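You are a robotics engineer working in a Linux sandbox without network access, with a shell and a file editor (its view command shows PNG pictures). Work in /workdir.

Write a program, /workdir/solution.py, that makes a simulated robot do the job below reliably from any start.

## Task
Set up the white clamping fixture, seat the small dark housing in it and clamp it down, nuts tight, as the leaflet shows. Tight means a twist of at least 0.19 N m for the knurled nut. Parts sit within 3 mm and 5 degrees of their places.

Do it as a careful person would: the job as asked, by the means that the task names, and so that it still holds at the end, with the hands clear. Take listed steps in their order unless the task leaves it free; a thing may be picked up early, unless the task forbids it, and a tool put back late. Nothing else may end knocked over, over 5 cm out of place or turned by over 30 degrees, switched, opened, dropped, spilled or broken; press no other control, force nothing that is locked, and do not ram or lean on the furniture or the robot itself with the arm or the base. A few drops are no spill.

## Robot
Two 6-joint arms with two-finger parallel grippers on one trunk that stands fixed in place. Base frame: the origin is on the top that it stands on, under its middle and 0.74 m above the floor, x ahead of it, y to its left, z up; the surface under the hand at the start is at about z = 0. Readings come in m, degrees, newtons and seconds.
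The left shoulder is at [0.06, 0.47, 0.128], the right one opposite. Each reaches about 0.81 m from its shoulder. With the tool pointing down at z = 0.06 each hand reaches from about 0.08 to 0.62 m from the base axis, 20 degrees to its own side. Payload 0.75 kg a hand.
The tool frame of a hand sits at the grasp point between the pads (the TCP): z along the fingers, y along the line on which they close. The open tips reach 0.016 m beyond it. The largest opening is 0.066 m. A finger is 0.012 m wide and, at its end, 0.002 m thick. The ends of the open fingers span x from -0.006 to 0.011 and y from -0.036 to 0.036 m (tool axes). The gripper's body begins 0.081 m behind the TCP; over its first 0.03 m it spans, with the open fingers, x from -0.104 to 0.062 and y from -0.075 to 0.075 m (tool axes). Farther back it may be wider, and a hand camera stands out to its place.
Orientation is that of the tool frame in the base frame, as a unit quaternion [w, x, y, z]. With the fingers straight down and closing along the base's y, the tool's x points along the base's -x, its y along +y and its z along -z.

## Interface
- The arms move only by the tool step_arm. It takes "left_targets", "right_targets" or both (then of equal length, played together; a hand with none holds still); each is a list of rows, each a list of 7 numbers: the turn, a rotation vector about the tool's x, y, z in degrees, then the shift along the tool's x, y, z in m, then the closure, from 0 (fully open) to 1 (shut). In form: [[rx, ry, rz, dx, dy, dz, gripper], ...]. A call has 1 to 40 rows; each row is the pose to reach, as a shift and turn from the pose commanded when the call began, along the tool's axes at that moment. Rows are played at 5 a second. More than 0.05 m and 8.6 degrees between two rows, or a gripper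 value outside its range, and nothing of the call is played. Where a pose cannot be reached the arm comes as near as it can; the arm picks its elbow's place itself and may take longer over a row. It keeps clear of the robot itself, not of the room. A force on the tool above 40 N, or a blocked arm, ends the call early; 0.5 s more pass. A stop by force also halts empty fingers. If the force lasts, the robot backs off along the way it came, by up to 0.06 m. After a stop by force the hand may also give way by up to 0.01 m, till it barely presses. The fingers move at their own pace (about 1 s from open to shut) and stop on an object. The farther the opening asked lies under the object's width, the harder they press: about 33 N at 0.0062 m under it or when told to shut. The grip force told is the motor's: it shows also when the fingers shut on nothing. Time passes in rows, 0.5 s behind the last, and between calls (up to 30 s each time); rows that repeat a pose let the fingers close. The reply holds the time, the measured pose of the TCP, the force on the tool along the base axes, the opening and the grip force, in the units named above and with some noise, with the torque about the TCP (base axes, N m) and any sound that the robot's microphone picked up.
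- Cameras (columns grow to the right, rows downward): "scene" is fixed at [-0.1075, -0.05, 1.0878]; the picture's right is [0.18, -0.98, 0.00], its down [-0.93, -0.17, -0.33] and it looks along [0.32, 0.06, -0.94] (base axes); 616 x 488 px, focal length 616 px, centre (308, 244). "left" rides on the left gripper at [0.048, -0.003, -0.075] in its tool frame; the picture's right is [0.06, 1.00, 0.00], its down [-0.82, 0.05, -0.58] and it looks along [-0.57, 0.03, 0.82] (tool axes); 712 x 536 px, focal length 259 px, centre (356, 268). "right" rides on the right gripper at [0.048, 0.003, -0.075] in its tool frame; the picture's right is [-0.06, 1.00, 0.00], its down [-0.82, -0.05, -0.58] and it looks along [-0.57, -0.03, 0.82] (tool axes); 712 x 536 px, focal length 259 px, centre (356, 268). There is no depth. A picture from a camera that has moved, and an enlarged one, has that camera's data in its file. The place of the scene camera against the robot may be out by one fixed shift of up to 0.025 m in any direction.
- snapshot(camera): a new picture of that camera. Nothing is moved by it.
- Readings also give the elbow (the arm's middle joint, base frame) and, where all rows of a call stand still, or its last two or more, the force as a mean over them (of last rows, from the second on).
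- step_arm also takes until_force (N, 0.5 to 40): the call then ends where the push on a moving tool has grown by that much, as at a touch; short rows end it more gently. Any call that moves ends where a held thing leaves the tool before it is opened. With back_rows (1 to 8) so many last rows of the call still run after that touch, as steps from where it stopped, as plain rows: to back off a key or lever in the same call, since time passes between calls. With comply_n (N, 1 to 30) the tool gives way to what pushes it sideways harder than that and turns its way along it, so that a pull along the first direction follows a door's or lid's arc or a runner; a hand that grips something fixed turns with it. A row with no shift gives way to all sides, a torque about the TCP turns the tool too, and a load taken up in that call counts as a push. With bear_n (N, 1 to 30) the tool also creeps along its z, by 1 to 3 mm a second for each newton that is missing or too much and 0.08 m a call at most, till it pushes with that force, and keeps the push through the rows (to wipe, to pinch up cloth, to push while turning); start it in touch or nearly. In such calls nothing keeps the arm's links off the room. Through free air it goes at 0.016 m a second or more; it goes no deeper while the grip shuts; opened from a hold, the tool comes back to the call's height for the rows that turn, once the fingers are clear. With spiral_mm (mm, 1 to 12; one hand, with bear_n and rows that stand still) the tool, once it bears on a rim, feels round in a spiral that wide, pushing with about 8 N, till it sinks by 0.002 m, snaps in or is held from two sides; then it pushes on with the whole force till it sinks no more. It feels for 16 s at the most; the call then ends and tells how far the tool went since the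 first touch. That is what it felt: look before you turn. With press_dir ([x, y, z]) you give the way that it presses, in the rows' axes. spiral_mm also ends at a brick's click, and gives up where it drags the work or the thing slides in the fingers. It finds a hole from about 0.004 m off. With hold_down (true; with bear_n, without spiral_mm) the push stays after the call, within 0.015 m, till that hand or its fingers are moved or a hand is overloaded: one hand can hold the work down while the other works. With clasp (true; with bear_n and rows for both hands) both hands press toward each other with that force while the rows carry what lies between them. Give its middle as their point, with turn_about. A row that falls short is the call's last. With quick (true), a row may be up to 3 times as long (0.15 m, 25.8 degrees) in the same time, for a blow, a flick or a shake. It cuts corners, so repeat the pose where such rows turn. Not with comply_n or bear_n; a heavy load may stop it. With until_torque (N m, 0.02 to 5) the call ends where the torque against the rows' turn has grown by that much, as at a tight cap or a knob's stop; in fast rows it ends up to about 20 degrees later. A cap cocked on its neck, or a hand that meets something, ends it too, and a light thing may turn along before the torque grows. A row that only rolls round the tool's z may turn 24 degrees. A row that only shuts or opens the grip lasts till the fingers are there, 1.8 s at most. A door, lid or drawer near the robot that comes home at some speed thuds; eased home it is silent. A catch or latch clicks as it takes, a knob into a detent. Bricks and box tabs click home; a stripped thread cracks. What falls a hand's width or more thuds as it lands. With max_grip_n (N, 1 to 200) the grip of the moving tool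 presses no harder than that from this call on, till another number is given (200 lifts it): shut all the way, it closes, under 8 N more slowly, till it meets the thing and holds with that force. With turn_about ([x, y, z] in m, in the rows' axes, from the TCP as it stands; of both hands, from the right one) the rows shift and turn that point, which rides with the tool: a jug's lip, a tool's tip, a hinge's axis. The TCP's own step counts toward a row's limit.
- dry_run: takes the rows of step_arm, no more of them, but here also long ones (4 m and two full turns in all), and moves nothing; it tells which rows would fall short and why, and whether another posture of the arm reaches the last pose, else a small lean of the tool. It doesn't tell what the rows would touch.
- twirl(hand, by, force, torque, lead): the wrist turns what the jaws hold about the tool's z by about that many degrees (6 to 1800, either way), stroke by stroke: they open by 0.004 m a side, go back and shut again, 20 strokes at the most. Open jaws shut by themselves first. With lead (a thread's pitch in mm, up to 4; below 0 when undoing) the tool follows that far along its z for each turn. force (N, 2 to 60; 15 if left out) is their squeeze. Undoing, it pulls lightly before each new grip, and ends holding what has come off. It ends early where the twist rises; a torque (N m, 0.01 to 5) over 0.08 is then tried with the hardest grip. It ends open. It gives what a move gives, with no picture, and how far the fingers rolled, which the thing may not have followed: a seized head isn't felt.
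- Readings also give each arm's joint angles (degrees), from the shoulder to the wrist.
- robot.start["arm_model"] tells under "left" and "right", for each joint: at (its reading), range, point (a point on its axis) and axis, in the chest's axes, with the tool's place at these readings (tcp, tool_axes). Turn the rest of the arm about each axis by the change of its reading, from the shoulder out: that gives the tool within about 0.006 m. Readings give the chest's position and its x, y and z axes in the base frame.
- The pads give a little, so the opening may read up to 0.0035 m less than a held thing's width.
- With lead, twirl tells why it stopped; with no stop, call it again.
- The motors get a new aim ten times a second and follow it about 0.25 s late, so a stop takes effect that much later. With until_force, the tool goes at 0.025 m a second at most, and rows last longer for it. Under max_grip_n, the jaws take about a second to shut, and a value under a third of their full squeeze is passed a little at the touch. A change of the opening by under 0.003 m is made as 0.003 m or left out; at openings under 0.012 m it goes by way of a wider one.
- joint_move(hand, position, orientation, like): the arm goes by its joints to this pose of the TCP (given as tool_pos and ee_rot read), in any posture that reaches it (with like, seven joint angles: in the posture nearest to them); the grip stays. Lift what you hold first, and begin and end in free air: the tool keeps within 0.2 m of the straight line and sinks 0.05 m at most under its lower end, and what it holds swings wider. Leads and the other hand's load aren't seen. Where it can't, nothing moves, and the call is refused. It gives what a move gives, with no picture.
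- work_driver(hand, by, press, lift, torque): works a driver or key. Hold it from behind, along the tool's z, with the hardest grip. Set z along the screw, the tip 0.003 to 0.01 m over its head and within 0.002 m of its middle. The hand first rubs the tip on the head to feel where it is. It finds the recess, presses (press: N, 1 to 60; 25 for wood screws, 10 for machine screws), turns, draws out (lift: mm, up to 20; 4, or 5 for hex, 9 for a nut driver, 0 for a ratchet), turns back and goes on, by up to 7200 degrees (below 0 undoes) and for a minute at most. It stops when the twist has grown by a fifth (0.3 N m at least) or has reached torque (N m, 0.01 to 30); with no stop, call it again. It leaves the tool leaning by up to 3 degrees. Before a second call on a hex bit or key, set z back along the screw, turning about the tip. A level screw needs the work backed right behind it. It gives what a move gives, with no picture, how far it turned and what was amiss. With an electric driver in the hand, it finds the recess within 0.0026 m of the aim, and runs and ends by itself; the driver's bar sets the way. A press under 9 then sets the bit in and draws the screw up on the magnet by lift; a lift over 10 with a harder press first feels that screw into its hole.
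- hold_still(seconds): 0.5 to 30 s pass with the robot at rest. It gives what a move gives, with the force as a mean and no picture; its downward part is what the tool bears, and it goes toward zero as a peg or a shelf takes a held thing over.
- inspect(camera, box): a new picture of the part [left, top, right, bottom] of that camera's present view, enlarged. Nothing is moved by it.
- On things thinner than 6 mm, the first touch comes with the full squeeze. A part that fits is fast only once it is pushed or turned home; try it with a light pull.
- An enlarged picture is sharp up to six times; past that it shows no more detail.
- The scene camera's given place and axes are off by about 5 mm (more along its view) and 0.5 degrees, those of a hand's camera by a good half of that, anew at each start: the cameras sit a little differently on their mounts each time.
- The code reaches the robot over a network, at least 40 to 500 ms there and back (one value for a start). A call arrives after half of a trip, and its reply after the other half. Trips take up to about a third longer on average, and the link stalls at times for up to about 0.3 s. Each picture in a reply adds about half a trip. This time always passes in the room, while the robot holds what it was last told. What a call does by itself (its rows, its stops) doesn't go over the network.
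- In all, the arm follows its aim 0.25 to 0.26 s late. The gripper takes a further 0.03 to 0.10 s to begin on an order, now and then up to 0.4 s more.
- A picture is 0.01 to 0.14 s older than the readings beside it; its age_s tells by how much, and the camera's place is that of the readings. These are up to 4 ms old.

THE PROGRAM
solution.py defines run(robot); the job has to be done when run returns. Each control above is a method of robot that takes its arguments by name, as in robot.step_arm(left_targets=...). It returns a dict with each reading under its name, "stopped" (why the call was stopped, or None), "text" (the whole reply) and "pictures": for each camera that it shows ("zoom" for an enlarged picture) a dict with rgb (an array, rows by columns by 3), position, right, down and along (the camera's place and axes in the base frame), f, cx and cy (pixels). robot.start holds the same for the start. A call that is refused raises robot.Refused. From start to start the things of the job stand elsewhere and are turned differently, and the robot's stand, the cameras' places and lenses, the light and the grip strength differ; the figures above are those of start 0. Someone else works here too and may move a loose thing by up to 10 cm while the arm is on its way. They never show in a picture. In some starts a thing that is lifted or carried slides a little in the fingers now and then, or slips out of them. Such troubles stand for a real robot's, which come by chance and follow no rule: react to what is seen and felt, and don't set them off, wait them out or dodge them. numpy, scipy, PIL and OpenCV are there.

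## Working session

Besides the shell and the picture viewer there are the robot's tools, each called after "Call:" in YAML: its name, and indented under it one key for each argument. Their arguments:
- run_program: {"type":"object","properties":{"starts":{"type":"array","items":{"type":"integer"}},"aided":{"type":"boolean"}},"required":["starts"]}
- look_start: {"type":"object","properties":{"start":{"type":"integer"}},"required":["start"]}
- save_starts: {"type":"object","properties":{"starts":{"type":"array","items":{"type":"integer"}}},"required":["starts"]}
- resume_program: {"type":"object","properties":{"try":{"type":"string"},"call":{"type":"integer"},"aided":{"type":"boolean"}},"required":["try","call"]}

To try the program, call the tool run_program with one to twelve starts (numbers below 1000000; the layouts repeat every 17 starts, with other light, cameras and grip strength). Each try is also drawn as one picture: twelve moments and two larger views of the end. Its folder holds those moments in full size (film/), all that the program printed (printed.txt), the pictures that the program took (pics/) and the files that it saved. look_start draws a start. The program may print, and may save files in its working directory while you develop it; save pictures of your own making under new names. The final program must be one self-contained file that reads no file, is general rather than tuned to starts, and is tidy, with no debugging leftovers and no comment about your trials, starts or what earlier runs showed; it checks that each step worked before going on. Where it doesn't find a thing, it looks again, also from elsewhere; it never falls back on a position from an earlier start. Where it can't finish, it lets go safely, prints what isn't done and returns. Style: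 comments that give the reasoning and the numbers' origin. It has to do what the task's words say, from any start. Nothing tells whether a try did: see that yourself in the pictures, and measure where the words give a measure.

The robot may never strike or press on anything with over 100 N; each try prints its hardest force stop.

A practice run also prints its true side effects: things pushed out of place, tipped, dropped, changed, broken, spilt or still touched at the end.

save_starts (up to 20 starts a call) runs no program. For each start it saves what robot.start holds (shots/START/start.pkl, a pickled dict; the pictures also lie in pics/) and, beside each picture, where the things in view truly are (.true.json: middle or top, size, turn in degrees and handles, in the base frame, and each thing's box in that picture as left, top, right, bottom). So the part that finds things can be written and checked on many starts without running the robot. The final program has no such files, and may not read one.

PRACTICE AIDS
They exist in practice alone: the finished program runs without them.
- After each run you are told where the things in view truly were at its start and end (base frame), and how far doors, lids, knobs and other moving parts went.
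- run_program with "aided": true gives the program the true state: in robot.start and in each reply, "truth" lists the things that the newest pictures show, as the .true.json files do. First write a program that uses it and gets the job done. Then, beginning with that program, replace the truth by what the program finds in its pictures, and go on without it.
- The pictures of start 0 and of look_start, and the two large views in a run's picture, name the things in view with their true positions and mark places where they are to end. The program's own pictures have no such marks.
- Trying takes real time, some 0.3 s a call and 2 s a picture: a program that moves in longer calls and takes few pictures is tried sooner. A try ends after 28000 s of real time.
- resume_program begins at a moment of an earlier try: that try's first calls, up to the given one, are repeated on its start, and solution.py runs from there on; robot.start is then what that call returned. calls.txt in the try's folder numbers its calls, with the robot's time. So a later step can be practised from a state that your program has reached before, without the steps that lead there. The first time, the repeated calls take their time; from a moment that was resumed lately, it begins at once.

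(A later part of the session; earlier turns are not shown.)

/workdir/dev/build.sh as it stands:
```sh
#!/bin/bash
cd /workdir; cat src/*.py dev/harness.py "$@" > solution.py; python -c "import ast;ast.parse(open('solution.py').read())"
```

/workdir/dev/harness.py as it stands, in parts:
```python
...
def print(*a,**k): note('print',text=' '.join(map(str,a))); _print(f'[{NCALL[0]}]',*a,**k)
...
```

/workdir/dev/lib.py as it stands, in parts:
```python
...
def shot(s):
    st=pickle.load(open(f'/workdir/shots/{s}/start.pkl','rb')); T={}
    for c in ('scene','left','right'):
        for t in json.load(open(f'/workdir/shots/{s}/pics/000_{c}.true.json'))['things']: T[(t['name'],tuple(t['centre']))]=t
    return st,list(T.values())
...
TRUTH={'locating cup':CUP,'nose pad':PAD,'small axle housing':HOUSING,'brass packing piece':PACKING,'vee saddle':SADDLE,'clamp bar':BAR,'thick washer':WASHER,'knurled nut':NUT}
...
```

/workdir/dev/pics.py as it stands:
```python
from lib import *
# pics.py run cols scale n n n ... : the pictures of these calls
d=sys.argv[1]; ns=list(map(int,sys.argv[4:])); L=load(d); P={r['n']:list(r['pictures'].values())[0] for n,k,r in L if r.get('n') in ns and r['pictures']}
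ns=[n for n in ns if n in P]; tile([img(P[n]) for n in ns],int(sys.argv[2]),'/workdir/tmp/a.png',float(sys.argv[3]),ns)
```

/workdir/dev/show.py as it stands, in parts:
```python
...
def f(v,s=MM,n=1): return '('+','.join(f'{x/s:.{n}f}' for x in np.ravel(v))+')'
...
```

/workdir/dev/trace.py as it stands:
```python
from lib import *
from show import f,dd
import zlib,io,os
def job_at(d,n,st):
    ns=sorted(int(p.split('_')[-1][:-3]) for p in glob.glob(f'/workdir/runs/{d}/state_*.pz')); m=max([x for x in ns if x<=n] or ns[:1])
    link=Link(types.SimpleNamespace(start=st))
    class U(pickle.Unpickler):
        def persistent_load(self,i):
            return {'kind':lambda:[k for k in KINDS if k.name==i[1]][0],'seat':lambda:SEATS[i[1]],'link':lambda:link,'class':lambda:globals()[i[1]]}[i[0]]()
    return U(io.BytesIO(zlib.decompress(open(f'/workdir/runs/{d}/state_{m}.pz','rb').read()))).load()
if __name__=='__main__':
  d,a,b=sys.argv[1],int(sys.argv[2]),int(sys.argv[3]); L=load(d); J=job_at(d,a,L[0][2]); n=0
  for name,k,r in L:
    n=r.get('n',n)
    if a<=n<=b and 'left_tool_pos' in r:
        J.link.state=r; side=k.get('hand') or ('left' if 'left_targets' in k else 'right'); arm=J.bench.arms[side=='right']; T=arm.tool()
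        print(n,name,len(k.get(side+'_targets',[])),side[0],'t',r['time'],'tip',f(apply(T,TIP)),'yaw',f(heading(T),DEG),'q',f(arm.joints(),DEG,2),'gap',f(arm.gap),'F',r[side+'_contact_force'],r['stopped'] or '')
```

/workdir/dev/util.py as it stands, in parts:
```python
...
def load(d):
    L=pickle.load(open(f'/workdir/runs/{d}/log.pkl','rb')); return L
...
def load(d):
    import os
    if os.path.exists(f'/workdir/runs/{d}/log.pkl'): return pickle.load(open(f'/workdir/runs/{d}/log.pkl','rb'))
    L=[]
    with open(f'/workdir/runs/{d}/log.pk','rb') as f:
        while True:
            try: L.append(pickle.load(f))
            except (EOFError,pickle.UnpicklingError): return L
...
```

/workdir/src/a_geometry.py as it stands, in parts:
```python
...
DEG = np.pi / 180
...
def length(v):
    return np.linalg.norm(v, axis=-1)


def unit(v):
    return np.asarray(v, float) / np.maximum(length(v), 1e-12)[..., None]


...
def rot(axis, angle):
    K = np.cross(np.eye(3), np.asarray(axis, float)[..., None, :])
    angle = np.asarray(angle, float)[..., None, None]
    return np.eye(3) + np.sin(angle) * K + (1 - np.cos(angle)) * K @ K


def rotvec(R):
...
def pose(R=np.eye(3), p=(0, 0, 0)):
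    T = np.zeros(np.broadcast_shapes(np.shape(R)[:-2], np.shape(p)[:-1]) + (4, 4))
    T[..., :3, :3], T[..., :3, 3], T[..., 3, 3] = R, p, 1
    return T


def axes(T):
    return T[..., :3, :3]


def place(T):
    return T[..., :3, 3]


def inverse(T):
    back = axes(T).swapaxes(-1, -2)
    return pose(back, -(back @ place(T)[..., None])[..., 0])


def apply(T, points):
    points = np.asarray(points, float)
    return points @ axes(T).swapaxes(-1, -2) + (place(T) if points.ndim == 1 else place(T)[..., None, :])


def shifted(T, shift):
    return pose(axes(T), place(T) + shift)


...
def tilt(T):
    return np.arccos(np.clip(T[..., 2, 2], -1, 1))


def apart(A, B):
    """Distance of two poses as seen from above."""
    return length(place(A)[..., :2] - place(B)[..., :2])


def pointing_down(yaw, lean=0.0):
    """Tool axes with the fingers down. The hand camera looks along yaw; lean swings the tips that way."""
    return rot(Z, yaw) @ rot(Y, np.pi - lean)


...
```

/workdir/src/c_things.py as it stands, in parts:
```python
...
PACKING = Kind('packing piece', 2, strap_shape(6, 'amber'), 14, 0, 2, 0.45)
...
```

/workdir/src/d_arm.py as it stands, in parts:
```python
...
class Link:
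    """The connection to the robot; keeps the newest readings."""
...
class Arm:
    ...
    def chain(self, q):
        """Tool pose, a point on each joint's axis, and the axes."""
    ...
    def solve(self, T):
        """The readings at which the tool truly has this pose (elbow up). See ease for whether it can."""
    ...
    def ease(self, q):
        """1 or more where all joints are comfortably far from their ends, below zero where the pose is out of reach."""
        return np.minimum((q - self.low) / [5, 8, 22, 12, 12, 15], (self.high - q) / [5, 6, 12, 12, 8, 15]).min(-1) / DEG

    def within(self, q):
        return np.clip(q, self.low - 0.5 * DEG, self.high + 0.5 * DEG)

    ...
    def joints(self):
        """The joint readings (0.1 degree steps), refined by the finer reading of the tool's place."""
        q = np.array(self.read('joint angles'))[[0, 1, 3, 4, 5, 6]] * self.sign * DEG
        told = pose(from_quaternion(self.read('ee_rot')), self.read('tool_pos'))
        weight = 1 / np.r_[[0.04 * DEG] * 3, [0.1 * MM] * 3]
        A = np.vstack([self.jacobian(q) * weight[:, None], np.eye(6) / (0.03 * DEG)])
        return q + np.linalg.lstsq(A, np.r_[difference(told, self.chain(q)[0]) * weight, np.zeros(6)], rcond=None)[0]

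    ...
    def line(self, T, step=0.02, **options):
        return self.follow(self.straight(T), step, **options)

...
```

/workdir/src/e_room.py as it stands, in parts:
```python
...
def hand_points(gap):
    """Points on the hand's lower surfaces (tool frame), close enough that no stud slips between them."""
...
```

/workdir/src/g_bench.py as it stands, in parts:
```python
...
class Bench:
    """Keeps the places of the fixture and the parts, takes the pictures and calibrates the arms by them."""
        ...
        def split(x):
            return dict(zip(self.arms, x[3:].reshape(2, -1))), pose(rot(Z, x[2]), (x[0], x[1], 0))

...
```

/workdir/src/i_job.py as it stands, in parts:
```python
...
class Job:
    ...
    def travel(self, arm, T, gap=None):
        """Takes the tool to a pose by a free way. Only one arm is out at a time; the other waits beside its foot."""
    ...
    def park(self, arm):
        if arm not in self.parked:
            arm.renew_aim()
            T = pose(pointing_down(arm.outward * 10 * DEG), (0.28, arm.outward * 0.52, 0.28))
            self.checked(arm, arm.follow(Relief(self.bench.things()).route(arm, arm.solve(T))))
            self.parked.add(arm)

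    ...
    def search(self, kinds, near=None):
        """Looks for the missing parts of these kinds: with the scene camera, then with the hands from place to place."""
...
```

View /workdir/tmp/a.png

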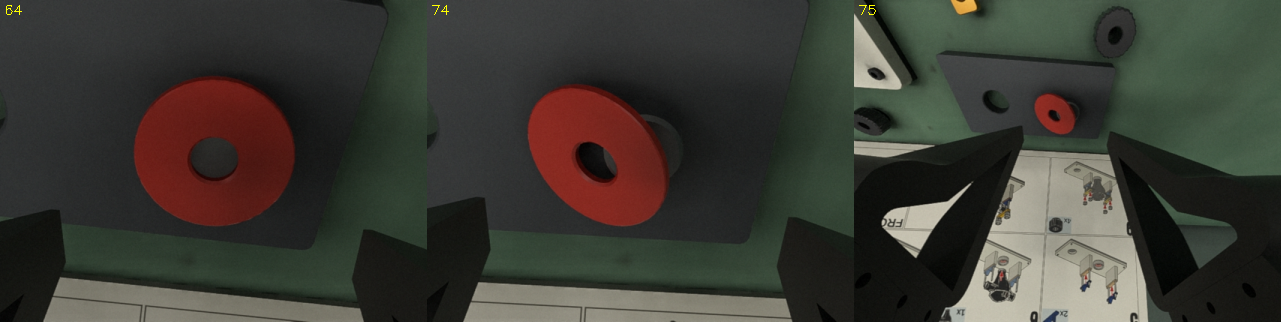

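```bash
cd /workdir/dev; python show.py 018_start1 318 400 | cut -c1-330 | head -30; python trace.py 018_start1 319 330 | cut -c1-200; python - <<'E'
from lib import *
L=load('018_start1')
for n,k,r in L:
    if r.get('n') in (320,321,322): print(r['n'],n,r.get('text','')[-500:])
E
```

```text
319 confirm clamp bar sup 0.93 err (-0.5,0.7,-0.0)(-0.4,0.3,0.5) n 299
319 checkpoint put on a clamp bar left 18 t 595.8
320 print Trying again: the right arm stopped: row 13 (row 13: the arm would meet the robot's body; short by 0.013 m and 0.0 degrees).
325 pick clamp bar moved (2.6,0.7,-0.1)(0.6,1.4,1.0) at (-3,-340,1) slant 39
326 print Trying again: the right arm stopped: row 4 (row 4: the arm would meet the robot's body; short by 0.004 m and 0.0 degrees).
331 pick clamp bar moved (-2.0,-0.9,0.3)(-0.7,-0.4,-0.9) at (-4,-340,0) slant 39
332 print Trying again: the right arm stopped: row 3 (row 3: the arm would meet the robot's body; short by 0.005 m and 0.0 degrees).
337 pick clamp bar moved (0.1,-0.0,-0.1)(0.0,0.1,0.2) at (-4,-340,0) slant 39
338 print Trying again: the right arm stopped: row 4 (row 4: the arm would meet the robot's body; short by 0.006 m and 0.0 degrees).
343 pick clamp bar moved (-0.0,0.1,-0.0)(0.1,-0.1,-0.2) at (-4,-340,0) slant 39
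344 print Giving up: the right arm stopped: row 3 (row 3: the arm would meet the robot's body; short by 0.005 m and 0.0 degrees). Not done: put on a clamp bar; put on a thick washer; put on a thick washer; put 
348 end cpu=66.105
320 step_arm 17 r t 600.0 tip (19.8,-330.6,72.1) yaw (176.1) q (65.61,-14.52,145.09,28.19,79.80,54.32) gap (27.8) F [-0.3, -0.1, -0.3] 
321 step_arm 1 r t 601.0 tip (19.4,-331.2,71.8) yaw (176.5) q (65.60,-14.41,145.18,28.23,79.81,53.90) gap (39.8) F [-0.2, -1.1, 1.1] 
322 step_arm 6 r t 602.8 tip (19.3,-331.0,101.4) yaw (176.2) q (65.69,-18.61,141.93,27.92,86.82,57.30) gap (39.8) F [0.6, 0.3, -0.9] 
323 joint_move 0 r t 604.0 tip (19.6,-331.2,101.3) yaw (176.3) q (65.71,-18.60,141.92,27.79,86.83,57.29) gap (39.8) F [0.5, 1.7, -0.5] 
324 step_arm 7 r t 606.1 tip (18.9,-331.4,44.0) yaw (175.9) q (65.69,-8.68,147.29,28.94,73.38,50.92) gap (27.8) F [-0.3, 0.6, 0.6] 
326 step_arm 7 r t 608.3 tip (-2.0,-337.9,23.6) yaw (176.8) q (69.18,-7.51,152.21,33.61,66.08,48.41) gap (27.8) F [0.9, 1.0, 0.3] 
327 step_arm 1 r t 609.3 tip (-2.3,-333.6,23.0) yaw (177.1) q (69.16,-7.66,152.21,34.43,65.29,47.93) gap (38.4) F [0.4, 8.3, 1.2] 
328 step_arm 6 r t 611.1 tip (-2.8,-332.9,51.8) yaw (177.8) q (69.60,-14.79,150.33,32.95,72.07,52.61) gap (39.2) F [1.4, 3.7, -1.7] 
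329 joint_move 0 r t 612.2 tip (-2.9,-333.5,52.1) yaw (177.6) q (69.41,-14.60,150.31,32.97,72.36,52.52) gap (39.0) F [-2.2, 3.5, -0.4] 
330 step_arm 3 r t 613.5 tip (20.4,-328.4,44.7) yaw (177.4) q (64.20,-9.41,147.69,29.89,72.88,48.22) gap (28.0) F [-0.5, -0.4, -2.0] 
320 step_arm -0.3]
right_moment: [-0.1, 0.0, -0.04]
right_finger_gap: 0.0278
right_grasp_force: 0.1
right_joint angles: [65.6, -14.5, 0.0, 145.1, 28.2, 79.8, 54.3]
right_elbow: [0.053, -0.486, 0.4328]
right hand out of reach, approached as far as the arm can: row 13 (row 13: the arm would meet the robot's body; short by 0.013 m and 0.0 degrees)
right joints allow a turn about the tool's z of: [120.0, -230.0]
chest position: [0.0001, 0.0, 0.1281]
chest axes: [[1.0, 0.0, 0.0], [0.0, 1.0, 0.0], [0.0, 0.0, 1.0]]
321 step_arm os: [0.0265, -0.3187, 0.0833]
right_ee_rot: [-0.319, 0.009, 0.941, -0.11]
right_contact_force: [-0.2, -1.1, 1.1]
right_mean force: [0.29, 0.26, 1.34]
right_moment: [-0.04, 0.03, 0.0]
right_finger_gap: 0.0398
right_grasp_force: 0.1
right_joint angles: [65.6, -14.4, 0.0, 145.2, 28.2, 79.8, 53.9]
right_elbow: [0.0532, -0.4851, 0.4331]
right joints allow a turn about the tool's z of: [120.0, -230.0]
chest position: [0.0001, 0.0, 0.1281]
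chest axes: [[1.0, 0.0, 0.0], [0.0, 1.0, 0.0], [0.0, 0.0, 1.0]]
322 step_arm [-0.0099, 0.453, 0.4249]
right_tool_pos: [0.0259, -0.3188, 0.1132]
right_ee_rot: [-0.322, 0.007, 0.94, -0.112]
right_contact_force: [0.6, 0.3, -0.9]
right_moment: [0.01, 0.06, -0.01]
right_finger_gap: 0.0398
right_grasp_force: 0.1
right_joint angles: [65.7, -18.6, 0.0, 141.9, 27.9, 86.8, 57.3]
right_elbow: [0.0441, -0.5061, 0.4311]
right joints allow a turn about the tool's z of: [110.0, -230.0]
chest position: [0.0001, 0.0, 0.1281]
chest axes: [[1.0, 0.0, 0.0], [0.0, 1.0, 0.0], [0.0, 0.0, 1.0]]
```

```bash
cd /workdir/dev; python show.py 018_start5 20 400 found print checkpoint pick| grep -v -e nut -e washer -e cup -e saddle -e housing -e pad| cut -c1-200 | head -40; python - <<'E'
from lib import *
st,tr=shot(5)
for t in tr:
    if 'pack' in t['name'] or 'bar' in t['name']: print(t)
E
```

```text
34 found clamp bar (124,-288,0) tilt 0 sup 0.90 match 0.82
35 found clamp bar (124,-288,0) tilt 0 sup 0.92 match 0.81
35 found clamp bar (252,-110,0) tilt 0 sup 0.93 match 0.79
36 found clamp bar (252,-110,0) tilt 0 sup 0.98 match 0.68
39 found clamp bar (252,-110,0) tilt 0 sup 0.92 match 0.79
39 found packing piece (355,73,8) tilt 0 sup 0.99 match 0.82
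40 found packing piece (355,73,8) tilt 0 sup 0.97 match 0.81
40 found packing piece (349,155,0) tilt 0 sup 0.21 match 0.52
41 found packing piece (349,158,0) tilt 0 sup 0.23 match 0.53
43 found packing piece (-55,-280,0) tilt 0 sup 0.63 match 0.55
43 found packing piece (-58,-323,0) tilt 0 sup 0.59 match 0.50
125 checkpoint put on a packing piece left 25 t 252.1
127 found packing piece (354,76,9) tilt 1 sup 0.98 match 0.77
127 found packing piece (345,154,9) tilt 89 sup 0.77 match 0.71
127 pick packing piece moved (0.9,0.3,0.1)(-1.6,2.0,1.3) at (354,76,9) slant 9
148 checkpoint put on a packing piece left 24 t 290.2
148 print Trying again: no way to bring a packing piece to its place.
150 print Trying again: no way to bring a packing piece to its place.
152 print Trying again: no way to bring a packing piece to its place.
154 print Trying again: no way to bring a packing piece to its place.
{'name': 'brass packing piece', 'centre': [0.352, 0.077, 0.011], 'size': [0.014, 0.078, 0.006], 'yaw': -80.0, 'tilt': 0, 'foot_top_z': [0.008, 0.014]}
{'name': 'clamp bar', 'centre': [0.121, -0.285, 0.006], 'size': [0.014, 0.078, 0.012], 'yaw': -106.0, 'tilt': 0, 'foot_top_z': [0.0, 0.012]}
{'name': 'brass packing piece', 'centre': [0.345, 0.159, 0.007], 'size': [0.014, 0.078, 0.006], 'yaw': -85.0, 'tilt': 90, 'foot_top_z': [0.0, 0.014]}
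{'name': 'clamp bar', 'centre': [0.248, -0.107, 0.006], 'size': [0.014, 0.078, 0.012], 'yaw': -169.0, 'tilt': 0, 'foot_top_z': [0.0, 0.012], 'box': [623, 46, 712, 81]}
```

```bash
cd /workdir/dev; cat dry1.py | head -40; ls ../old; python - <<'E'
from lib import *
for s in range(17):
    st,tr=shot(s)
    o=[]
    for t in tr:
        if t['name'] in TRUTH:
            x,y,z=t['centre']
            if x<0.12 or t['tilt']>5: o.append(f"{t['name'].split()[-1]}({x*1e3:.0f},{y*1e3:.0f}){'t%d'%t['tilt'] if t['tilt']>5 else ''}")
    print(s,len([t for t in tr if t['name'] in TRUTH]),' '.join(o))
E
```

```text
from lib import *
import re
L=load('007_start13'); D=[k for n,k,r in L if n=='note:dry']
tab={}
for k in D:
    m=re.search(r'short: row ([\d, ]+) \((.*?);',k['text'])
    if not m: s='free'
    else:
        rows=[int(x) for x in m.group(1).split(',')]; first=32
        while first-1 in rows: first-=1
        s=f"{280-8*(first-1)}"+('' if 'body' in m.group(2) else '*') if 32 in rows else 'free*'
    tab.setdefault((k['z'],k['yaw'],k['lean']),{})[k['ang']]=s
for k,v in tab.items(): print(k,v)
a_geometry.py
b_fit.py
d_arm.py
src_016
0 16 saddle(77,241) piece(273,108)t19 washer(66,-43) nut(80,26)
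1 16 cup(113,151) saddle(25,120) bar(-2,-338) washer(101,58) nut(5,-129)
2 16 piece(374,5)t41 saddle(100,56) piece(372,83)t10 washer(86,-17)
3 16 saddle(112,291)
4 16 piece(302,142)t8 nut(90,79)
5 16 piece(345,159)t90 nut(117,-175)
6 16 bar(84,-327) bar(112,-157) washer(91,226) washer(29,118)
7 16 piece(372,144)t10
8 16 piece(350,2)t41
9 16 piece(316,35)t10 piece(296,82)t7 washer(54,168) nut(116,-103) nut(99,-344)
10 16 cup(63,-165)
11 16 piece(312,200)t44 saddle(21,116) washer(69,48) washer(67,266)
12 16 bar(116,-258) washer(113,9) nut(40,203)
13 16 washer(67,215) washer(70,318)
14 16 washer(37,129)
15 16 washer(108,90)
16 16 nut(94,302)
```

```bash
cd /workdir/dev; cat > t25.py <<'E'
from trace import *
L=load('018_start5'); J=job_at('018_start5',148,L[0][2]); B=J.bench
for n,k,r in L:
    if r.get('n',999)<=148 and 'left_tool_pos' in r: J.link.state=r
for p in B.loose:
    if p.kind is PACKING: print(place(p.T),tilt(p.T)/DEG,p.score,p.doubts)
print([(p.kind.name,place(p.T).round(3)) for p in B.loose if apart(p.T,pose(p=(.345,.159,0)))<.08])
E
python t25.py; python pics.py 018_start5 2 0.8 41 127
```

```text
[-0.055 -0.28   0.   ] 0.00045151228207305355 0.3269196133759152 0
[-0.058 -0.323  0.   ] 0.002454612745019822 0.27511290877662714 0
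[]
```

View /workdir/tmp/a.png

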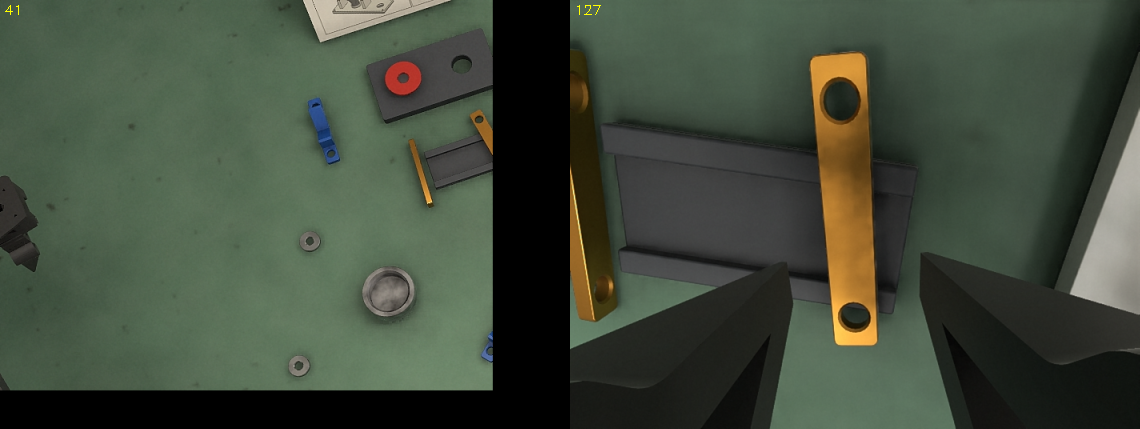

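```bash
cd /workdir/dev; cat > t26.py <<'E'
from trace import *
L=load('018_start1'); J=job_at('018_start1',319,L[0][2]); B=J.bench; arm=B.arms[1]
for n,k,r in L:
    if r.get('n') in (320,322,324,326,330,332,338,344) and 'left_tool_pos' in r:
        J.link.state=r; T=arm.chain(arm.joints())[0]; hp=hand_points(arm.gap); P=apply(T,hp)-arm.shoulder*[1,1,0]
        rad=length(P[:,:2]); i=rad.argsort()[:1]
        print(r['n'],[(f(hp[j],n=0),f(P[j],n=0),round(rad[j]*1e3)) for j in i], 'box',min(rad[hp[:,0]<-.06]).round(3), f(P[hp[:,0]<-.06][rad[hp[:,0]<-.06].argmin()],n=0))
E
python t26.py; python - <<'E'
from lib import *
L=load('007_start13'); D=[k for n,k,r in L if n=='note:dry']; print(len(D)); print(D[3]); print(D[40])
E
grep -n "dry" exp*.py e*.py x*.py | head
```

```text
320 [('(6,-76,-73)', '(9,93,160)', 93)] box 0.164 (79,143,132)
322 [('(6,-76,-73)', '(10,93,190)', 93)] box 0.164 (79,144,160)
324 [('(6,-76,-73)', '(9,93,132)', 94)] box 0.164 (79,143,103)
326 [('(-20,-76,-73)', '(10,81,94)', 82)] box 0.146 (59,134,81)
330 [('(13,-76,-73)', '(7,93,134)', 93)] box 0.165 (82,143,102)
332 [('(-13,-76,-73)', '(7,82,102)', 83)] box 0.148 (61,135,86)
338 [('(-20,-76,-73)', '(9,82,97)', 83)] box 0.147 (58,135,85)
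344 [('(-20,-76,-73)', '(13,82,99)', 83)] box 0.148 (62,134,86)
132
{'z': 0.02, 'yaw': 0, 'lean': 0, 'ang': 90, 'Ts': [array([[-1.  ,  0.  ,  0.  ,  0.  ],
       [ 0.  ,  1.  ,  0.  ,  0.28],
       [-0.  ,  0.  , -1.  ,  0.02],
       [ 0.  ,  0.  ,  0.  ,  1.  ]]), array([[-1.   ,  0.   ,  0.   ,  0.   ],
       [ 0.   ,  1.   ,  0.   ,  0.272],
       [-0.   ,  0.   , -1.   ,  0.02 ],
       [ 0.   ,  0.   ,  0.   ,  1.   ]]), array([[-1.   ,  0.   ,  0.   ,  0.   ],
       [ 0.   ,  1.   ,  0.   ,  0.264],
       [-0.   ,  0.   , -1.   ,  0.02 ],
       [ 0.   ,  0.   ,  0.   ,  1.   ]]), array([[-1.   ,  0.   ,  0.   ,  0.   ],
       [ 0.   ,  1.   ,  0.   ,  0.256],
       [-0.   ,  0.   , -1.   ,  0.02 ],
       [ 0.   ,  0.   ,  0.   ,  1.   ]]), array([[-1.   ,  0.   ,  0.   ,  0.   ],
       [ 0.   ,  1.   ,  0.   ,  0.248],
       [-0.   ,  0.   , -1.   ,  0.02 ],
       [ 0.   ,  0.   ,  0.   ,  1.   ]]), array([[-1.  ,  0.  ,  0.  ,  0.  ],
       [ 0.  ,  1.  ,  0.  ,  0.24],
       [-0.  ,  0.  , -1.  ,  0.02],
       [ 0.  ,  0.  ,  0.  ,  1.  ]]), array([[-1.   ,  0.   ,  0.   ,  0.   ],
       [ 0.   ,  1.   ,  0.   ,  0.232],
       [-0.   ,  0.   , -1.   ,  0.02 ],
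       [ 0.   ,  0.   ,  0.   ,  1.   ]]), array([[-1.   ,  0.   ,  0.   ,  0.   ],
       [ 0.   ,  1.   ,  0.   ,  0.224],
       [-0.   ,  0.   , -1.   ,  0.02 ],
       [ 0.   ,  0.   ,  0.   ,  1.   ]]), array([[-1.   ,  0.   ,  0.   ,  0.   ],
       [ 0.   ,  1.   ,  0.   ,  0.216],
       [-0.   ,  0.   , -1.   ,  0.02 ],
       [ 0.   ,  0.   ,  0.   ,  1.   ]]), array([[-1.   ,  0.   ,  0.   ,  0.   ],
       [ 0.   ,  1.   ,  0.   ,  0.208],
       [-0.   ,  0.   , -1.   ,  0.02 ],
       [ 0.   ,  0.   ,  0.   ,  1.   ]]), array([[-1.  ,  0.  ,  0.  ,  0.  ],
       [ 0.  ,  1.  ,  0.  ,  0.2 ],
       [-0.  ,  0.  , -1.  ,  0.02],
       [ 0.  ,  0.  ,  0.  ,  1.  ]]), array([[-1.   ,  0.   ,  0.   ,  0.   ],
       [ 0.   ,  1.   ,  0.   ,  0.192],
       [-0.   ,  0.   , -1.   ,  0.02 ],
       [ 0.   ,  0.   ,  0.   ,  1.   ]]), array([[-1.   ,  0.   ,  0.   ,  0.   ],
       [ 0.   ,  1.   ,  0.   ,  0.184],
       [-0.   ,  0.   , -1.   ,  0.02 ],
       [ 0.   ,  0.   ,  0.   ,  1.   ]]), array([[-1.   ,  0.   ,  0.   ,  0.   ],
       [ 0.   ,  1.   ,  0.   ,  0.176],
       [-0.   ,  0.   , -1.   ,  0.02 ],
       [ 0.   ,  0.   ,  0.   ,  1.   ]]), array([[-1.   ,  0.   ,  0.   ,  0.   ],
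       [ 0.   ,  1.   ,  0.   ,  0.168],
       [-0.   ,  0.   , -1.   ,  0.02 ],
       [ 0.   ,  0.   ,  0.   ,  1.   ]]), array([[-1.  ,  0.  ,  0.  ,  0.  ],
       [ 0.  ,  1.  ,  0.  ,  0.16],
       [-0.  ,  0.  , -1.  ,  0.02],
       [ 0.  ,  0.  ,  0.  ,  1.  ]]), array([[-1.   ,  0.   ,  0.   ,  0.   ],
       [ 0.   ,  1.   ,  0.   ,  0.152],
       [-0.   ,  0.   , -1.   ,  0.02 ],
       [ 0.   ,  0.   ,  0.   ,  1.   ]]), array([[-1.   ,  0.   ,  0.   ,  0.   ],
       [ 0.   ,  1.   ,  0.   ,  0.144],
       [-0.   ,  0.   , -1.   ,  0.02 ],
       [ 0.   ,  0.   ,  0.   ,  1.   ]]), array([[-1.   ,  0.   ,  0.   ,  0.   ],
       [ 0.   ,  1.   ,  0.   ,  0.136],
       [-0.   ,  0.   , -1.   ,  0.02 ],
       [ 0.   ,  0.   ,  0.   ,  1.   ]]), array([[-1.   ,  0.   ,  0.   ,  0.   ],
       [ 0.   ,  1.   ,  0.   ,  0.128],
       [-0.   ,  0.   , -1.   ,  0.02 ],
       [ 0.   ,  0.   ,  0.   ,  1.   ]]), array([[-1.  ,  0.  ,  0.  ,  0.  ],
       [ 0.  ,  1.  ,  0.  ,  0.12],
       [-0.  ,  0.  , -1.  ,  0.02],
       [ 0.  ,  0.  ,  0.  ,  1.  ]]), array([[-1.   ,  0.   ,  0.   ,  0.   ],
       [ 0.   ,  1.   ,  0.   ,  0.112],
       [-0.   ,  0.   , -1.   ,  0.02 ],
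       [ 0.   ,  0.   ,  0.   ,  1.   ]]), array([[-1.   ,  0.   ,  0.   ,  0.   ],
       [ 0.   ,  1.   ,  0.   ,  0.104],
       [-0.   ,  0.   , -1.   ,  0.02 ],
       [ 0.   ,  0.   ,  0.   ,  1.   ]]), array([[-1.   ,  0.   ,  0.   ,  0.   ],
       [ 0.   ,  1.   ,  0.   ,  0.096],
       [-0.   ,  0.   , -1.   ,  0.02 ],
       [ 0.   ,  0.   ,  0.   ,  1.   ]]), array([[-1.   ,  0.   ,  0.   ,  0.   ],
       [ 0.   ,  1.   ,  0.   ,  0.088],
       [-0.   ,  0.   , -1.   ,  0.02 ],
       [ 0.   ,  0.   ,  0.   ,  1.   ]]), array([[-1.  ,  0.  ,  0.  ,  0.  ],
       [ 0.  ,  1.  ,  0.  ,  0.08],
       [-0.  ,  0.  , -1.  ,  0.02],
       [ 0.  ,  0.  ,  0.  ,  1.  ]]), array([[-1.   ,  0.   ,  0.   ,  0.   ],
       [ 0.   ,  1.   ,  0.   ,  0.072],
       [-0.   ,  0.   , -1.   ,  0.02 ],
       [ 0.   ,  0.   ,  0.   ,  1.   ]]), array([[-1.   ,  0.   ,  0.   ,  0.   ],
       [ 0.   ,  1.   ,  0.   ,  0.064],
       [-0.   ,  0.   , -1.   ,  0.02 ],
       [ 0.   ,  0.   ,  0.   ,  1.   ]]), array([[-1.   ,  0.   ,  0.   ,  0.   ],
       [ 0.   ,  1.   ,  0.   ,  0.056],
       [-0.   ,  0.   , -1.   ,  0.02 ],
       [ 0.   ,  0.   ,  0.   ,  1.   ]]), array([[-1.   ,  0.   ,  0.   ,  0.   ],
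       [ 0.   ,  1.   ,  0.   ,  0.048],
       [-0.   ,  0.   , -1.   ,  0.02 ],
       [ 0.   ,  0.   ,  0.   ,  1.   ]]), array([[-1.  ,  0.  ,  0.  ,  0.  ],
       [ 0.  ,  1.  ,  0.  ,  0.04],
       [-0.  ,  0.  , -1.  ,  0.02],
       [ 0.  ,  0.  ,  0.  ,  1.  ]]), array([[-1.   ,  0.   ,  0.   ,  0.   ],
       [ 0.   ,  1.   ,  0.   ,  0.032],
       [-0.   ,  0.   , -1.   ,  0.02 ],
       [ 0.   ,  0.   ,  0.   ,  1.   ]])], 'text': "left hand would fall short: row 1, 2, 3, 4, 5, 6, 7, 8, 9, 10, 11, 12, 13, 14, 15, 16, 17, 18, 19, 20, 21, 22, 23, 24, 25, 26, 27, 28, 29, 30, 31, 32 (row 1: the arm would meet the robot's body; short by 0.145 m and 28.0 degrees; no clear posture reaches the last pose from here)"}
{'z': 0.02, 'yaw': 0, 'lean': -25, 'ang': -30, 'Ts': [array([[-0.906,  0.   , -0.423,  0.242],
       [ 0.   ,  1.   ,  0.   , -0.14 ],
       [ 0.423,  0.   , -0.906,  0.02 ],
       [ 0.   ,  0.   ,  0.   ,  1.   ]]), array([[-0.906,  0.   , -0.423,  0.236],
       [ 0.   ,  1.   ,  0.   , -0.136],
       [ 0.423,  0.   , -0.906,  0.02 ],
       [ 0.   ,  0.   ,  0.   ,  1.   ]]), array([[-0.906,  0.   , -0.423,  0.229],
       [ 0.   ,  1.   ,  0.   , -0.132],
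       [ 0.423,  0.   , -0.906,  0.02 ],
       [ 0.   ,  0.   ,  0.   ,  1.   ]]), array([[-0.906,  0.   , -0.423,  0.222],
       [ 0.   ,  1.   ,  0.   , -0.128],
       [ 0.423,  0.   , -0.906,  0.02 ],
       [ 0.   ,  0.   ,  0.   ,  1.   ]]), array([[-0.906,  0.   , -0.423,  0.215],
       [ 0.   ,  1.   ,  0.   , -0.124],
       [ 0.423,  0.   , -0.906,  0.02 ],
       [ 0.   ,  0.   ,  0.   ,  1.   ]]), array([[-0.906,  0.   , -0.423,  0.208],
       [ 0.   ,  1.   ,  0.   , -0.12 ],
       [ 0.423,  0.   , -0.906,  0.02 ],
       [ 0.   ,  0.   ,  0.   ,  1.   ]]), array([[-0.906,  0.   , -0.423,  0.201],
       [ 0.   ,  1.   ,  0.   , -0.116],
       [ 0.423,  0.   , -0.906,  0.02 ],
       [ 0.   ,  0.   ,  0.   ,  1.   ]]), array([[-0.906,  0.   , -0.423,  0.194],
       [ 0.   ,  1.   ,  0.   , -0.112],
       [ 0.423,  0.   , -0.906,  0.02 ],
       [ 0.   ,  0.   ,  0.   ,  1.   ]]), array([[-0.906,  0.   , -0.423,  0.187],
       [ 0.   ,  1.   ,  0.   , -0.108],
       [ 0.423,  0.   , -0.906,  0.02 ],
       [ 0.   ,  0.   ,  0.   ,  1.   ]]), array([[-0.906,  0.   , -0.423,  0.18 ],
       [ 0.   ,  1.   ,  0.   , -0.104],
       [ 0.423,  0.   , -0.906,  0.02 ],
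       [ 0.   ,  0.   ,  0.   ,  1.   ]]), array([[-0.906,  0.   , -0.423,  0.173],
       [ 0.   ,  1.   ,  0.   , -0.1  ],
       [ 0.423,  0.   , -0.906,  0.02 ],
       [ 0.   ,  0.   ,  0.   ,  1.   ]]), array([[-0.906,  0.   , -0.423,  0.166],
       [ 0.   ,  1.   ,  0.   , -0.096],
       [ 0.423,  0.   , -0.906,  0.02 ],
       [ 0.   ,  0.   ,  0.   ,  1.   ]]), array([[-0.906,  0.   , -0.423,  0.159],
       [ 0.   ,  1.   ,  0.   , -0.092],
       [ 0.423,  0.   , -0.906,  0.02 ],
       [ 0.   ,  0.   ,  0.   ,  1.   ]]), array([[-0.906,  0.   , -0.423,  0.152],
       [ 0.   ,  1.   ,  0.   , -0.088],
       [ 0.423,  0.   , -0.906,  0.02 ],
       [ 0.   ,  0.   ,  0.   ,  1.   ]]), array([[-0.906,  0.   , -0.423,  0.145],
       [ 0.   ,  1.   ,  0.   , -0.084],
       [ 0.423,  0.   , -0.906,  0.02 ],
       [ 0.   ,  0.   ,  0.   ,  1.   ]]), array([[-0.906,  0.   , -0.423,  0.139],
       [ 0.   ,  1.   ,  0.   , -0.08 ],
       [ 0.423,  0.   , -0.906,  0.02 ],
       [ 0.   ,  0.   ,  0.   ,  1.   ]]), array([[-0.906,  0.   , -0.423,  0.132],
       [ 0.   ,  1.   ,  0.   , -0.076],
       [ 0.423,  0.   , -0.906,  0.02 ],
       [ 0.   ,  0.   ,  0.   ,  1.   ]]), array([[-0.906,  0.   , -0.423,  0.125],
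       [ 0.   ,  1.   ,  0.   , -0.072],
       [ 0.423,  0.   , -0.906,  0.02 ],
       [ 0.   ,  0.   ,  0.   ,  1.   ]]), array([[-0.906,  0.   , -0.423,  0.118],
       [ 0.   ,  1.   ,  0.   , -0.068],
       [ 0.423,  0.   , -0.906,  0.02 ],
       [ 0.   ,  0.   ,  0.   ,  1.   ]]), array([[-0.906,  0.   , -0.423,  0.111],
       [ 0.   ,  1.   ,  0.   , -0.064],
       [ 0.423,  0.   , -0.906,  0.02 ],
       [ 0.   ,  0.   ,  0.   ,  1.   ]]), array([[-0.906,  0.   , -0.423,  0.104],
       [ 0.   ,  1.   ,  0.   , -0.06 ],
       [ 0.423,  0.   , -0.906,  0.02 ],
       [ 0.   ,  0.   ,  0.   ,  1.   ]]), array([[-0.906,  0.   , -0.423,  0.097],
       [ 0.   ,  1.   ,  0.   , -0.056],
       [ 0.423,  0.   , -0.906,  0.02 ],
       [ 0.   ,  0.   ,  0.   ,  1.   ]]), array([[-0.906,  0.   , -0.423,  0.09 ],
       [ 0.   ,  1.   ,  0.   , -0.052],
       [ 0.423,  0.   , -0.906,  0.02 ],
       [ 0.   ,  0.   ,  0.   ,  1.   ]]), array([[-0.906,  0.   , -0.423,  0.083],
       [ 0.   ,  1.   ,  0.   , -0.048],
       [ 0.423,  0.   , -0.906,  0.02 ],
       [ 0.   ,  0.   ,  0.   ,  1.   ]]), array([[-0.906,  0.   , -0.423,  0.076],
       [ 0.   ,  1.   ,  0.   , -0.044],
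       [ 0.423,  0.   , -0.906,  0.02 ],
       [ 0.   ,  0.   ,  0.   ,  1.   ]]), array([[-0.906,  0.   , -0.423,  0.069],
       [ 0.   ,  1.   ,  0.   , -0.04 ],
       [ 0.423,  0.   , -0.906,  0.02 ],
       [ 0.   ,  0.   ,  0.   ,  1.   ]]), array([[-0.906,  0.   , -0.423,  0.062],
       [ 0.   ,  1.   ,  0.   , -0.036],
       [ 0.423,  0.   , -0.906,  0.02 ],
       [ 0.   ,  0.   ,  0.   ,  1.   ]]), array([[-0.906,  0.   , -0.423,  0.055],
       [ 0.   ,  1.   ,  0.   , -0.032],
       [ 0.423,  0.   , -0.906,  0.02 ],
       [ 0.   ,  0.   ,  0.   ,  1.   ]]), array([[-0.906,  0.   , -0.423,  0.048],
       [ 0.   ,  1.   ,  0.   , -0.028],
       [ 0.423,  0.   , -0.906,  0.02 ],
       [ 0.   ,  0.   ,  0.   ,  1.   ]]), array([[-0.906,  0.   , -0.423,  0.042],
       [ 0.   ,  1.   ,  0.   , -0.024],
       [ 0.423,  0.   , -0.906,  0.02 ],
       [ 0.   ,  0.   ,  0.   ,  1.   ]]), array([[-0.906,  0.   , -0.423,  0.035],
       [ 0.   ,  1.   ,  0.   , -0.02 ],
       [ 0.423,  0.   , -0.906,  0.02 ],
       [ 0.   ,  0.   ,  0.   ,  1.   ]]), array([[-0.906,  0.   , -0.423,  0.028],
       [ 0.   ,  1.   ,  0.   , -0.016],
       [ 0.423,  0.   , -0.906,  0.02 ],
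       [ 0.   ,  0.   ,  0.   ,  1.   ]])], 'text': 'left hand would fall short: row 1, 2, 3, 4, 5, 6, 7, 8, 9, 10, 11, 23, 24, 25, 26, 27, 28, 29, 30, 31, 32 (row 1: joint 2 at its end (1 is at the shoulder); short by 0.092 m and 15.0 degrees; no clear posture reaches the last pose from here)'}
```

View /workdir/runs/018_start1/film.png

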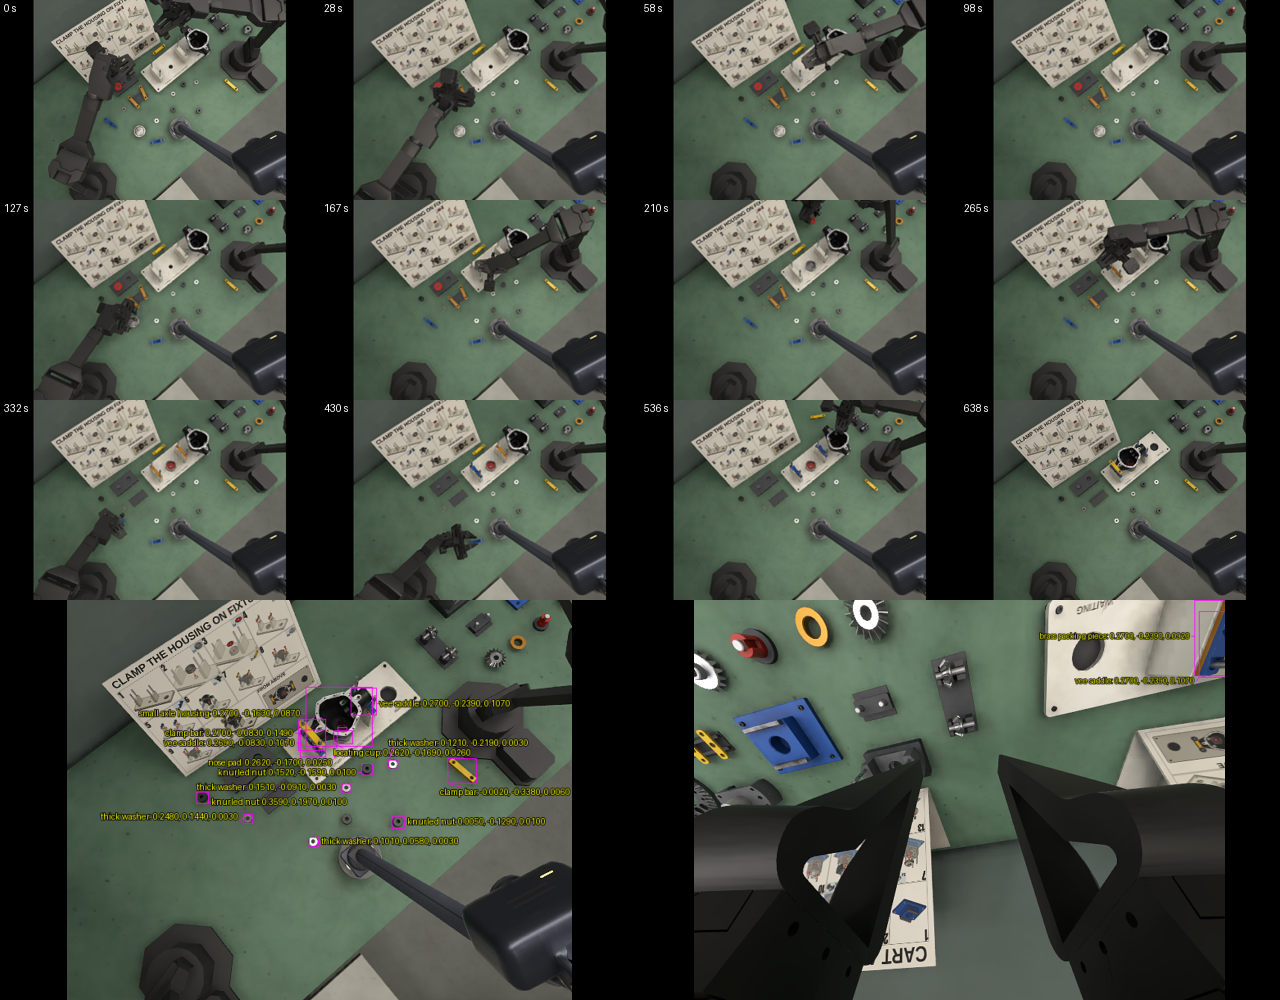

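```bash
cd /workdir/dev; cat > x4.py <<'E'
def _run(robot):
    job=Job(robot); B=job.bench; rng=np.random.default_rng(0); out=[]
    for arm in B.arms: job.park(arm)
    arm=B.arms[1]
    for region in ('foot','pole'):
        job.travel(arm,pose(pointing_down(60*DEG),(0.17,-0.27,0.2) if region=='foot' else (0.17,-0.1,0.2)),0.03)
        n=0
        while n<(500 if region=='foot' else 400):
            if region=='foot':
                a=rng.uniform(-30,125)*DEG; r=rng.uniform(.11,.2); p=arm.shoulder*[1,1,0]+[r*np.cos(a),r*np.sin(a),rng.choice([0.016,0.016,.05,.1])]
            else:
                a=rng.uniform(-110,110)*DEG; r=rng.uniform(.06,.17); p=np.array([r*np.cos(a),r*np.sin(a),rng.choice([0.016,0.016,.05,.1])])
            T=pose(pointing_down(rng.uniform(-np.pi,np.pi),rng.uniform(-44,44)*DEG)@rot(X,rng.uniform(-20,20)*DEG),p)
            q=arm.solve(T)
            if arm.ease(q)<0: continue
            c=arm.shoulder if region=='foot' else np.zeros(3)
            P=apply(T,hand_points(.03)); d=length((P-c)[:,:2]).min()
            if not ((.065<d<.115) if region=='foot' else (.015<d<.09)) or P[:,2].min()<-.005: continue
            qs=np.linspace(arm.aim,q,14)[1:]
            up=arm.within(arm.solve(shifted(T,unit((p-c)*[1,1,0])*0.05+0.05*Z)))
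            qs=np.vstack([np.linspace(arm.aim,up,8)[1:],np.linspace(up,q,4)[1:]])
            steps=inverse(arm.chain(arm.aim)[0])@arm.chain(qs)[0]
            rows=np.c_[rotvec(axes(steps))/DEG,place(steps),np.full(len(qs),arm.closure)]
            try: r=robot.dry_run(right_targets=rows.round(5).tolist())['text']
            except robot.Refused as e: r='REFUSED '+str(e)
            out.append((region,qs,r)); n+=1
    pickle.dump(out,open('dry.pk','wb'))
E
./build.sh dev/x4.py
```

```text
(no output)
```

Call:
run_program:
  starts: [1]
  aided: true

```text
start 1: the program ran to its end; ended at 111 s after 906 calls; force stops 0; side effects: none; picture: runs/019_start1/film.png
truly, at the start (base frame, m): locating cup middle [0.113, 0.151, 0.015], turned 89.0 degrees; nose pad middle [0.35, 0.095, 0.024], turned -90.0 degrees; small axle housing middle [0.259, -0.322, 0.068], turned 0.0 degrees; brass packing piece middle [0.25, 0.019, 0.011], turned -105.0 degrees; vee saddle middle [0.236, 0.236, 0.012], turned 103.0 degrees; clamp bar middle [0.373, -0.186, 0.006], turned 1.0 degrees; brass packing piece middle [0.243, 0.085, 0.011], turned -87.0 degrees; vee saddle middle [0.025, 0.12, 0.012], turned 154.0 degrees; clamp bar middle [-0.002, -0.338, 0.006], turned -83.0 degrees; thick washer middle [0.101, 0.058, 0.003], turned 10.0 degrees; thick washer middle [0.248, 0.144, 0.003], turned 126.0 degrees; thick washer middle [0.121, -0.219, 0.003], turned -73.0 degrees; thick washer middle [0.151, -0.091, 0.003], turned -44.0 degrees; knurled nut middle [0.005, -0.129, 0.01], turned 161.0 degrees; knurled nut middle [0.359, 0.197, 0.01], turned -126.0 degrees; knurled nut middle [0.152, -0.159, 0.01], turned 44.0 degrees
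truly, at the end (base frame, m): locating cup middle [0.113, 0.151, 0.015], turned 89.0 degrees; nose pad middle [0.35, 0.095, 0.024], turned -90.0 degrees; small axle housing middle [0.259, -0.322, 0.068], turned 0.0 degrees; brass packing piece middle [0.25, 0.019, 0.011], turned -105.0 degrees; vee saddle middle [0.236, 0.236, 0.012], turned 103.0 degrees; clamp bar middle [0.373, -0.186, 0.006], turned 1.0 degrees; brass packing piece middle [0.243, 0.085, 0.011], turned -87.0 degrees; vee saddle middle [0.025, 0.12, 0.012], turned 154.0 degrees; clamp bar middle [-0.002, -0.338, 0.006], turned -83.0 degrees; thick washer middle [0.101, 0.058, 0.003], turned 10.0 degrees; thick washer middle [0.248, 0.144, 0.003], turned 126.0 degrees; thick washer middle [0.121, -0.219, 0.003], turned -73.0 degrees; thick washer middle [0.151, -0.091, 0.003], turned -44.0 degrees; knurled nut middle [0.005, -0.129, 0.01], turned 161.0 degrees; knurled nut middle [0.359, 0.197, 0.01], turned -126.0 degrees; knurled nut middle [0.152, -0.159, 0.01], turned 44.0 degrees
```

```bash
cd /workdir/dev; cat > t27.py <<'E'
from lib import *
from show import f
import re,collections
D=pickle.load(open('/workdir/runs/019_start1/dry.pk','rb')); st,tr=shot(1); B=Bench(Link(types.SimpleNamespace(start=st))); arm=B.arms[1]
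print(collections.Counter((g,re.sub(r'[\d.]+','#',re.sub(r'row [\d, ]+','rows',t))[:110]) for g,q,t in D).most_common(12))
S=[]
for g,qs,t in D:
    m=re.search(r'short: row ([\d, ]+) \((.*?);',t)
    if 'REFUSED' in t: continue
    first=int(m.group(1).split(',')[0]) if m else len(qs)+1
    S+= [(g,q,0) for q in qs[max(0,first-3):first-1]]
    if m and 'body' in m.group(2): S.append((g,qs[first-1],1))
pickle.dump(S,open('/workdir/tmp/S.pk','wb'))
hp=hand_points(.03)
for g in ('foot','pole'):
    c=arm.shoulder*[1,1,0] if g=='foot' else np.zeros(3)
    tab=collections.defaultdict(lambda:[0,0])
    for gg,q,y in S:
        if gg!=g: continue
        P=apply(arm.chain(q)[0],hp)-c
        if g=='pole': P[:,0]+=0.3*P[:,2]
        d=length(P[:,:2]); tab[int(d.min()*200)*5][y]+=1
    print(g,{k:tab[k] for k in sorted(tab) if k<135})
E
python t27.py
```

```text
[(('pole', 'every row is in reach'), 387), (('foot', 'every row is in reach'), 260), (('foot', "right hand would fall short: rows(rows: the arm would meet the robot's body; short by # m and # degrees; no cl"), 197), (('foot', 'right hand would fall short: rows(rows: joint # at its end (# is at the shoulder); short by # m and # degrees;'), 43), (('pole', "right hand would fall short: rows(rows: the arm would meet the robot's body; short by # m and # degrees; no cl"), 13)]
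foot {65: [18, 19], 70: [13, 24], 75: [21, 22], 80: [56, 24], 85: [57, 28], 90: [73, 25], 95: [81, 24], 100: [116, 16], 105: [101, 9], 110: [106, 5], 115: [83, 1], 120: [80, 0], 125: [74, 0], 130: [29, 0]}
pole {40: [0, 2], 45: [4, 2], 50: [6, 1], 55: [10, 6], 60: [10, 2], 65: [16, 0], 70: [22, 0], 75: [40, 0], 80: [36, 0], 85: [31, 0], 90: [41, 0], 95: [63, 0], 100: [62, 0], 105: [61, 0], 110: [62, 0], 115: [72, 0], 120: [52, 0], 125: [53, 0], 130: [44, 0]}
```

```bash
cd /workdir/dev; cat > t28.py <<'E'
from lib import *
from show import f
from scipy.optimize import differential_evolution
S=pickle.load(open('/workdir/tmp/S.pk','rb')); st,tr=shot(1); B=Bench(Link(types.SimpleNamespace(start=st))); arm=B.arms[1]
hp=hand_points(.03)
Q=np.array([q for g,q,y in S if g=='foot']); y=np.array([y for g,q,y in S if g=='foot'])
T,pts,ax=arm.chain(Q); P=apply(T,hp)-arm.shoulder*[1,1,0]
keep=length(P[...,:2]).min(1)<.135; P,y,Q,T=P[keep],y[keep],Q[keep],T[keep]
print(len(y),y.sum())
W=np.einsum('nji,nkj->nki',rot(Z,Q[:,0]),P)
# picture: free points in r-z (all points of free samples), and for blocked ones the nearest point
im=np.full((700,1300,3),255,np.uint8)
def put(u,v,c,o,r=1): cv2.circle(im,(int(o[0]+u*2500),int(o[1]-v*2500)),r,c,-1)
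for p,w,b in zip(P,W,y):
    if not b:
        for a in p[length(p[:,:2])<.14]: put(length(a[:2]),a[2],(200,200,200),(0,680))
        for a in w[(length(w[:,:2])<.14)&(w[:,2]>.07)&(w[:,2]<.18)]: put(a[0],a[1],(200,200,200),(800,350))
for p,w,b in zip(P,W,y):
    if b:
        i=length(p[:,:2]).argmin(); a=p[i]; col=(0,0,255) if hp[i,2]>-.06 else (255,0,0) if hp[i,0]<-.025 else (0,160,0) if hp[i,0]>.034 else (0,0,0)
        put(length(a[:2]),a[2],col,(0,680),3); put(w[i,0],w[i,1],col,(800,350),3)
for r in (.05,.1): cv2.line(im,(int(r*2500),0),(int(r*2500),700),(0,200,200)); cv2.circle(im,(800,350),int(r*2500),(0,200,200))
for z in (.05,.1,.15,.2): cv2.line(im,(0,int(680-z*2500)),(400,int(680-z*2500)),(0,200,200))
cv2.imwrite('/workdir/tmp/a.png',im)
E
python t28.py
```

```text
1105 197
```

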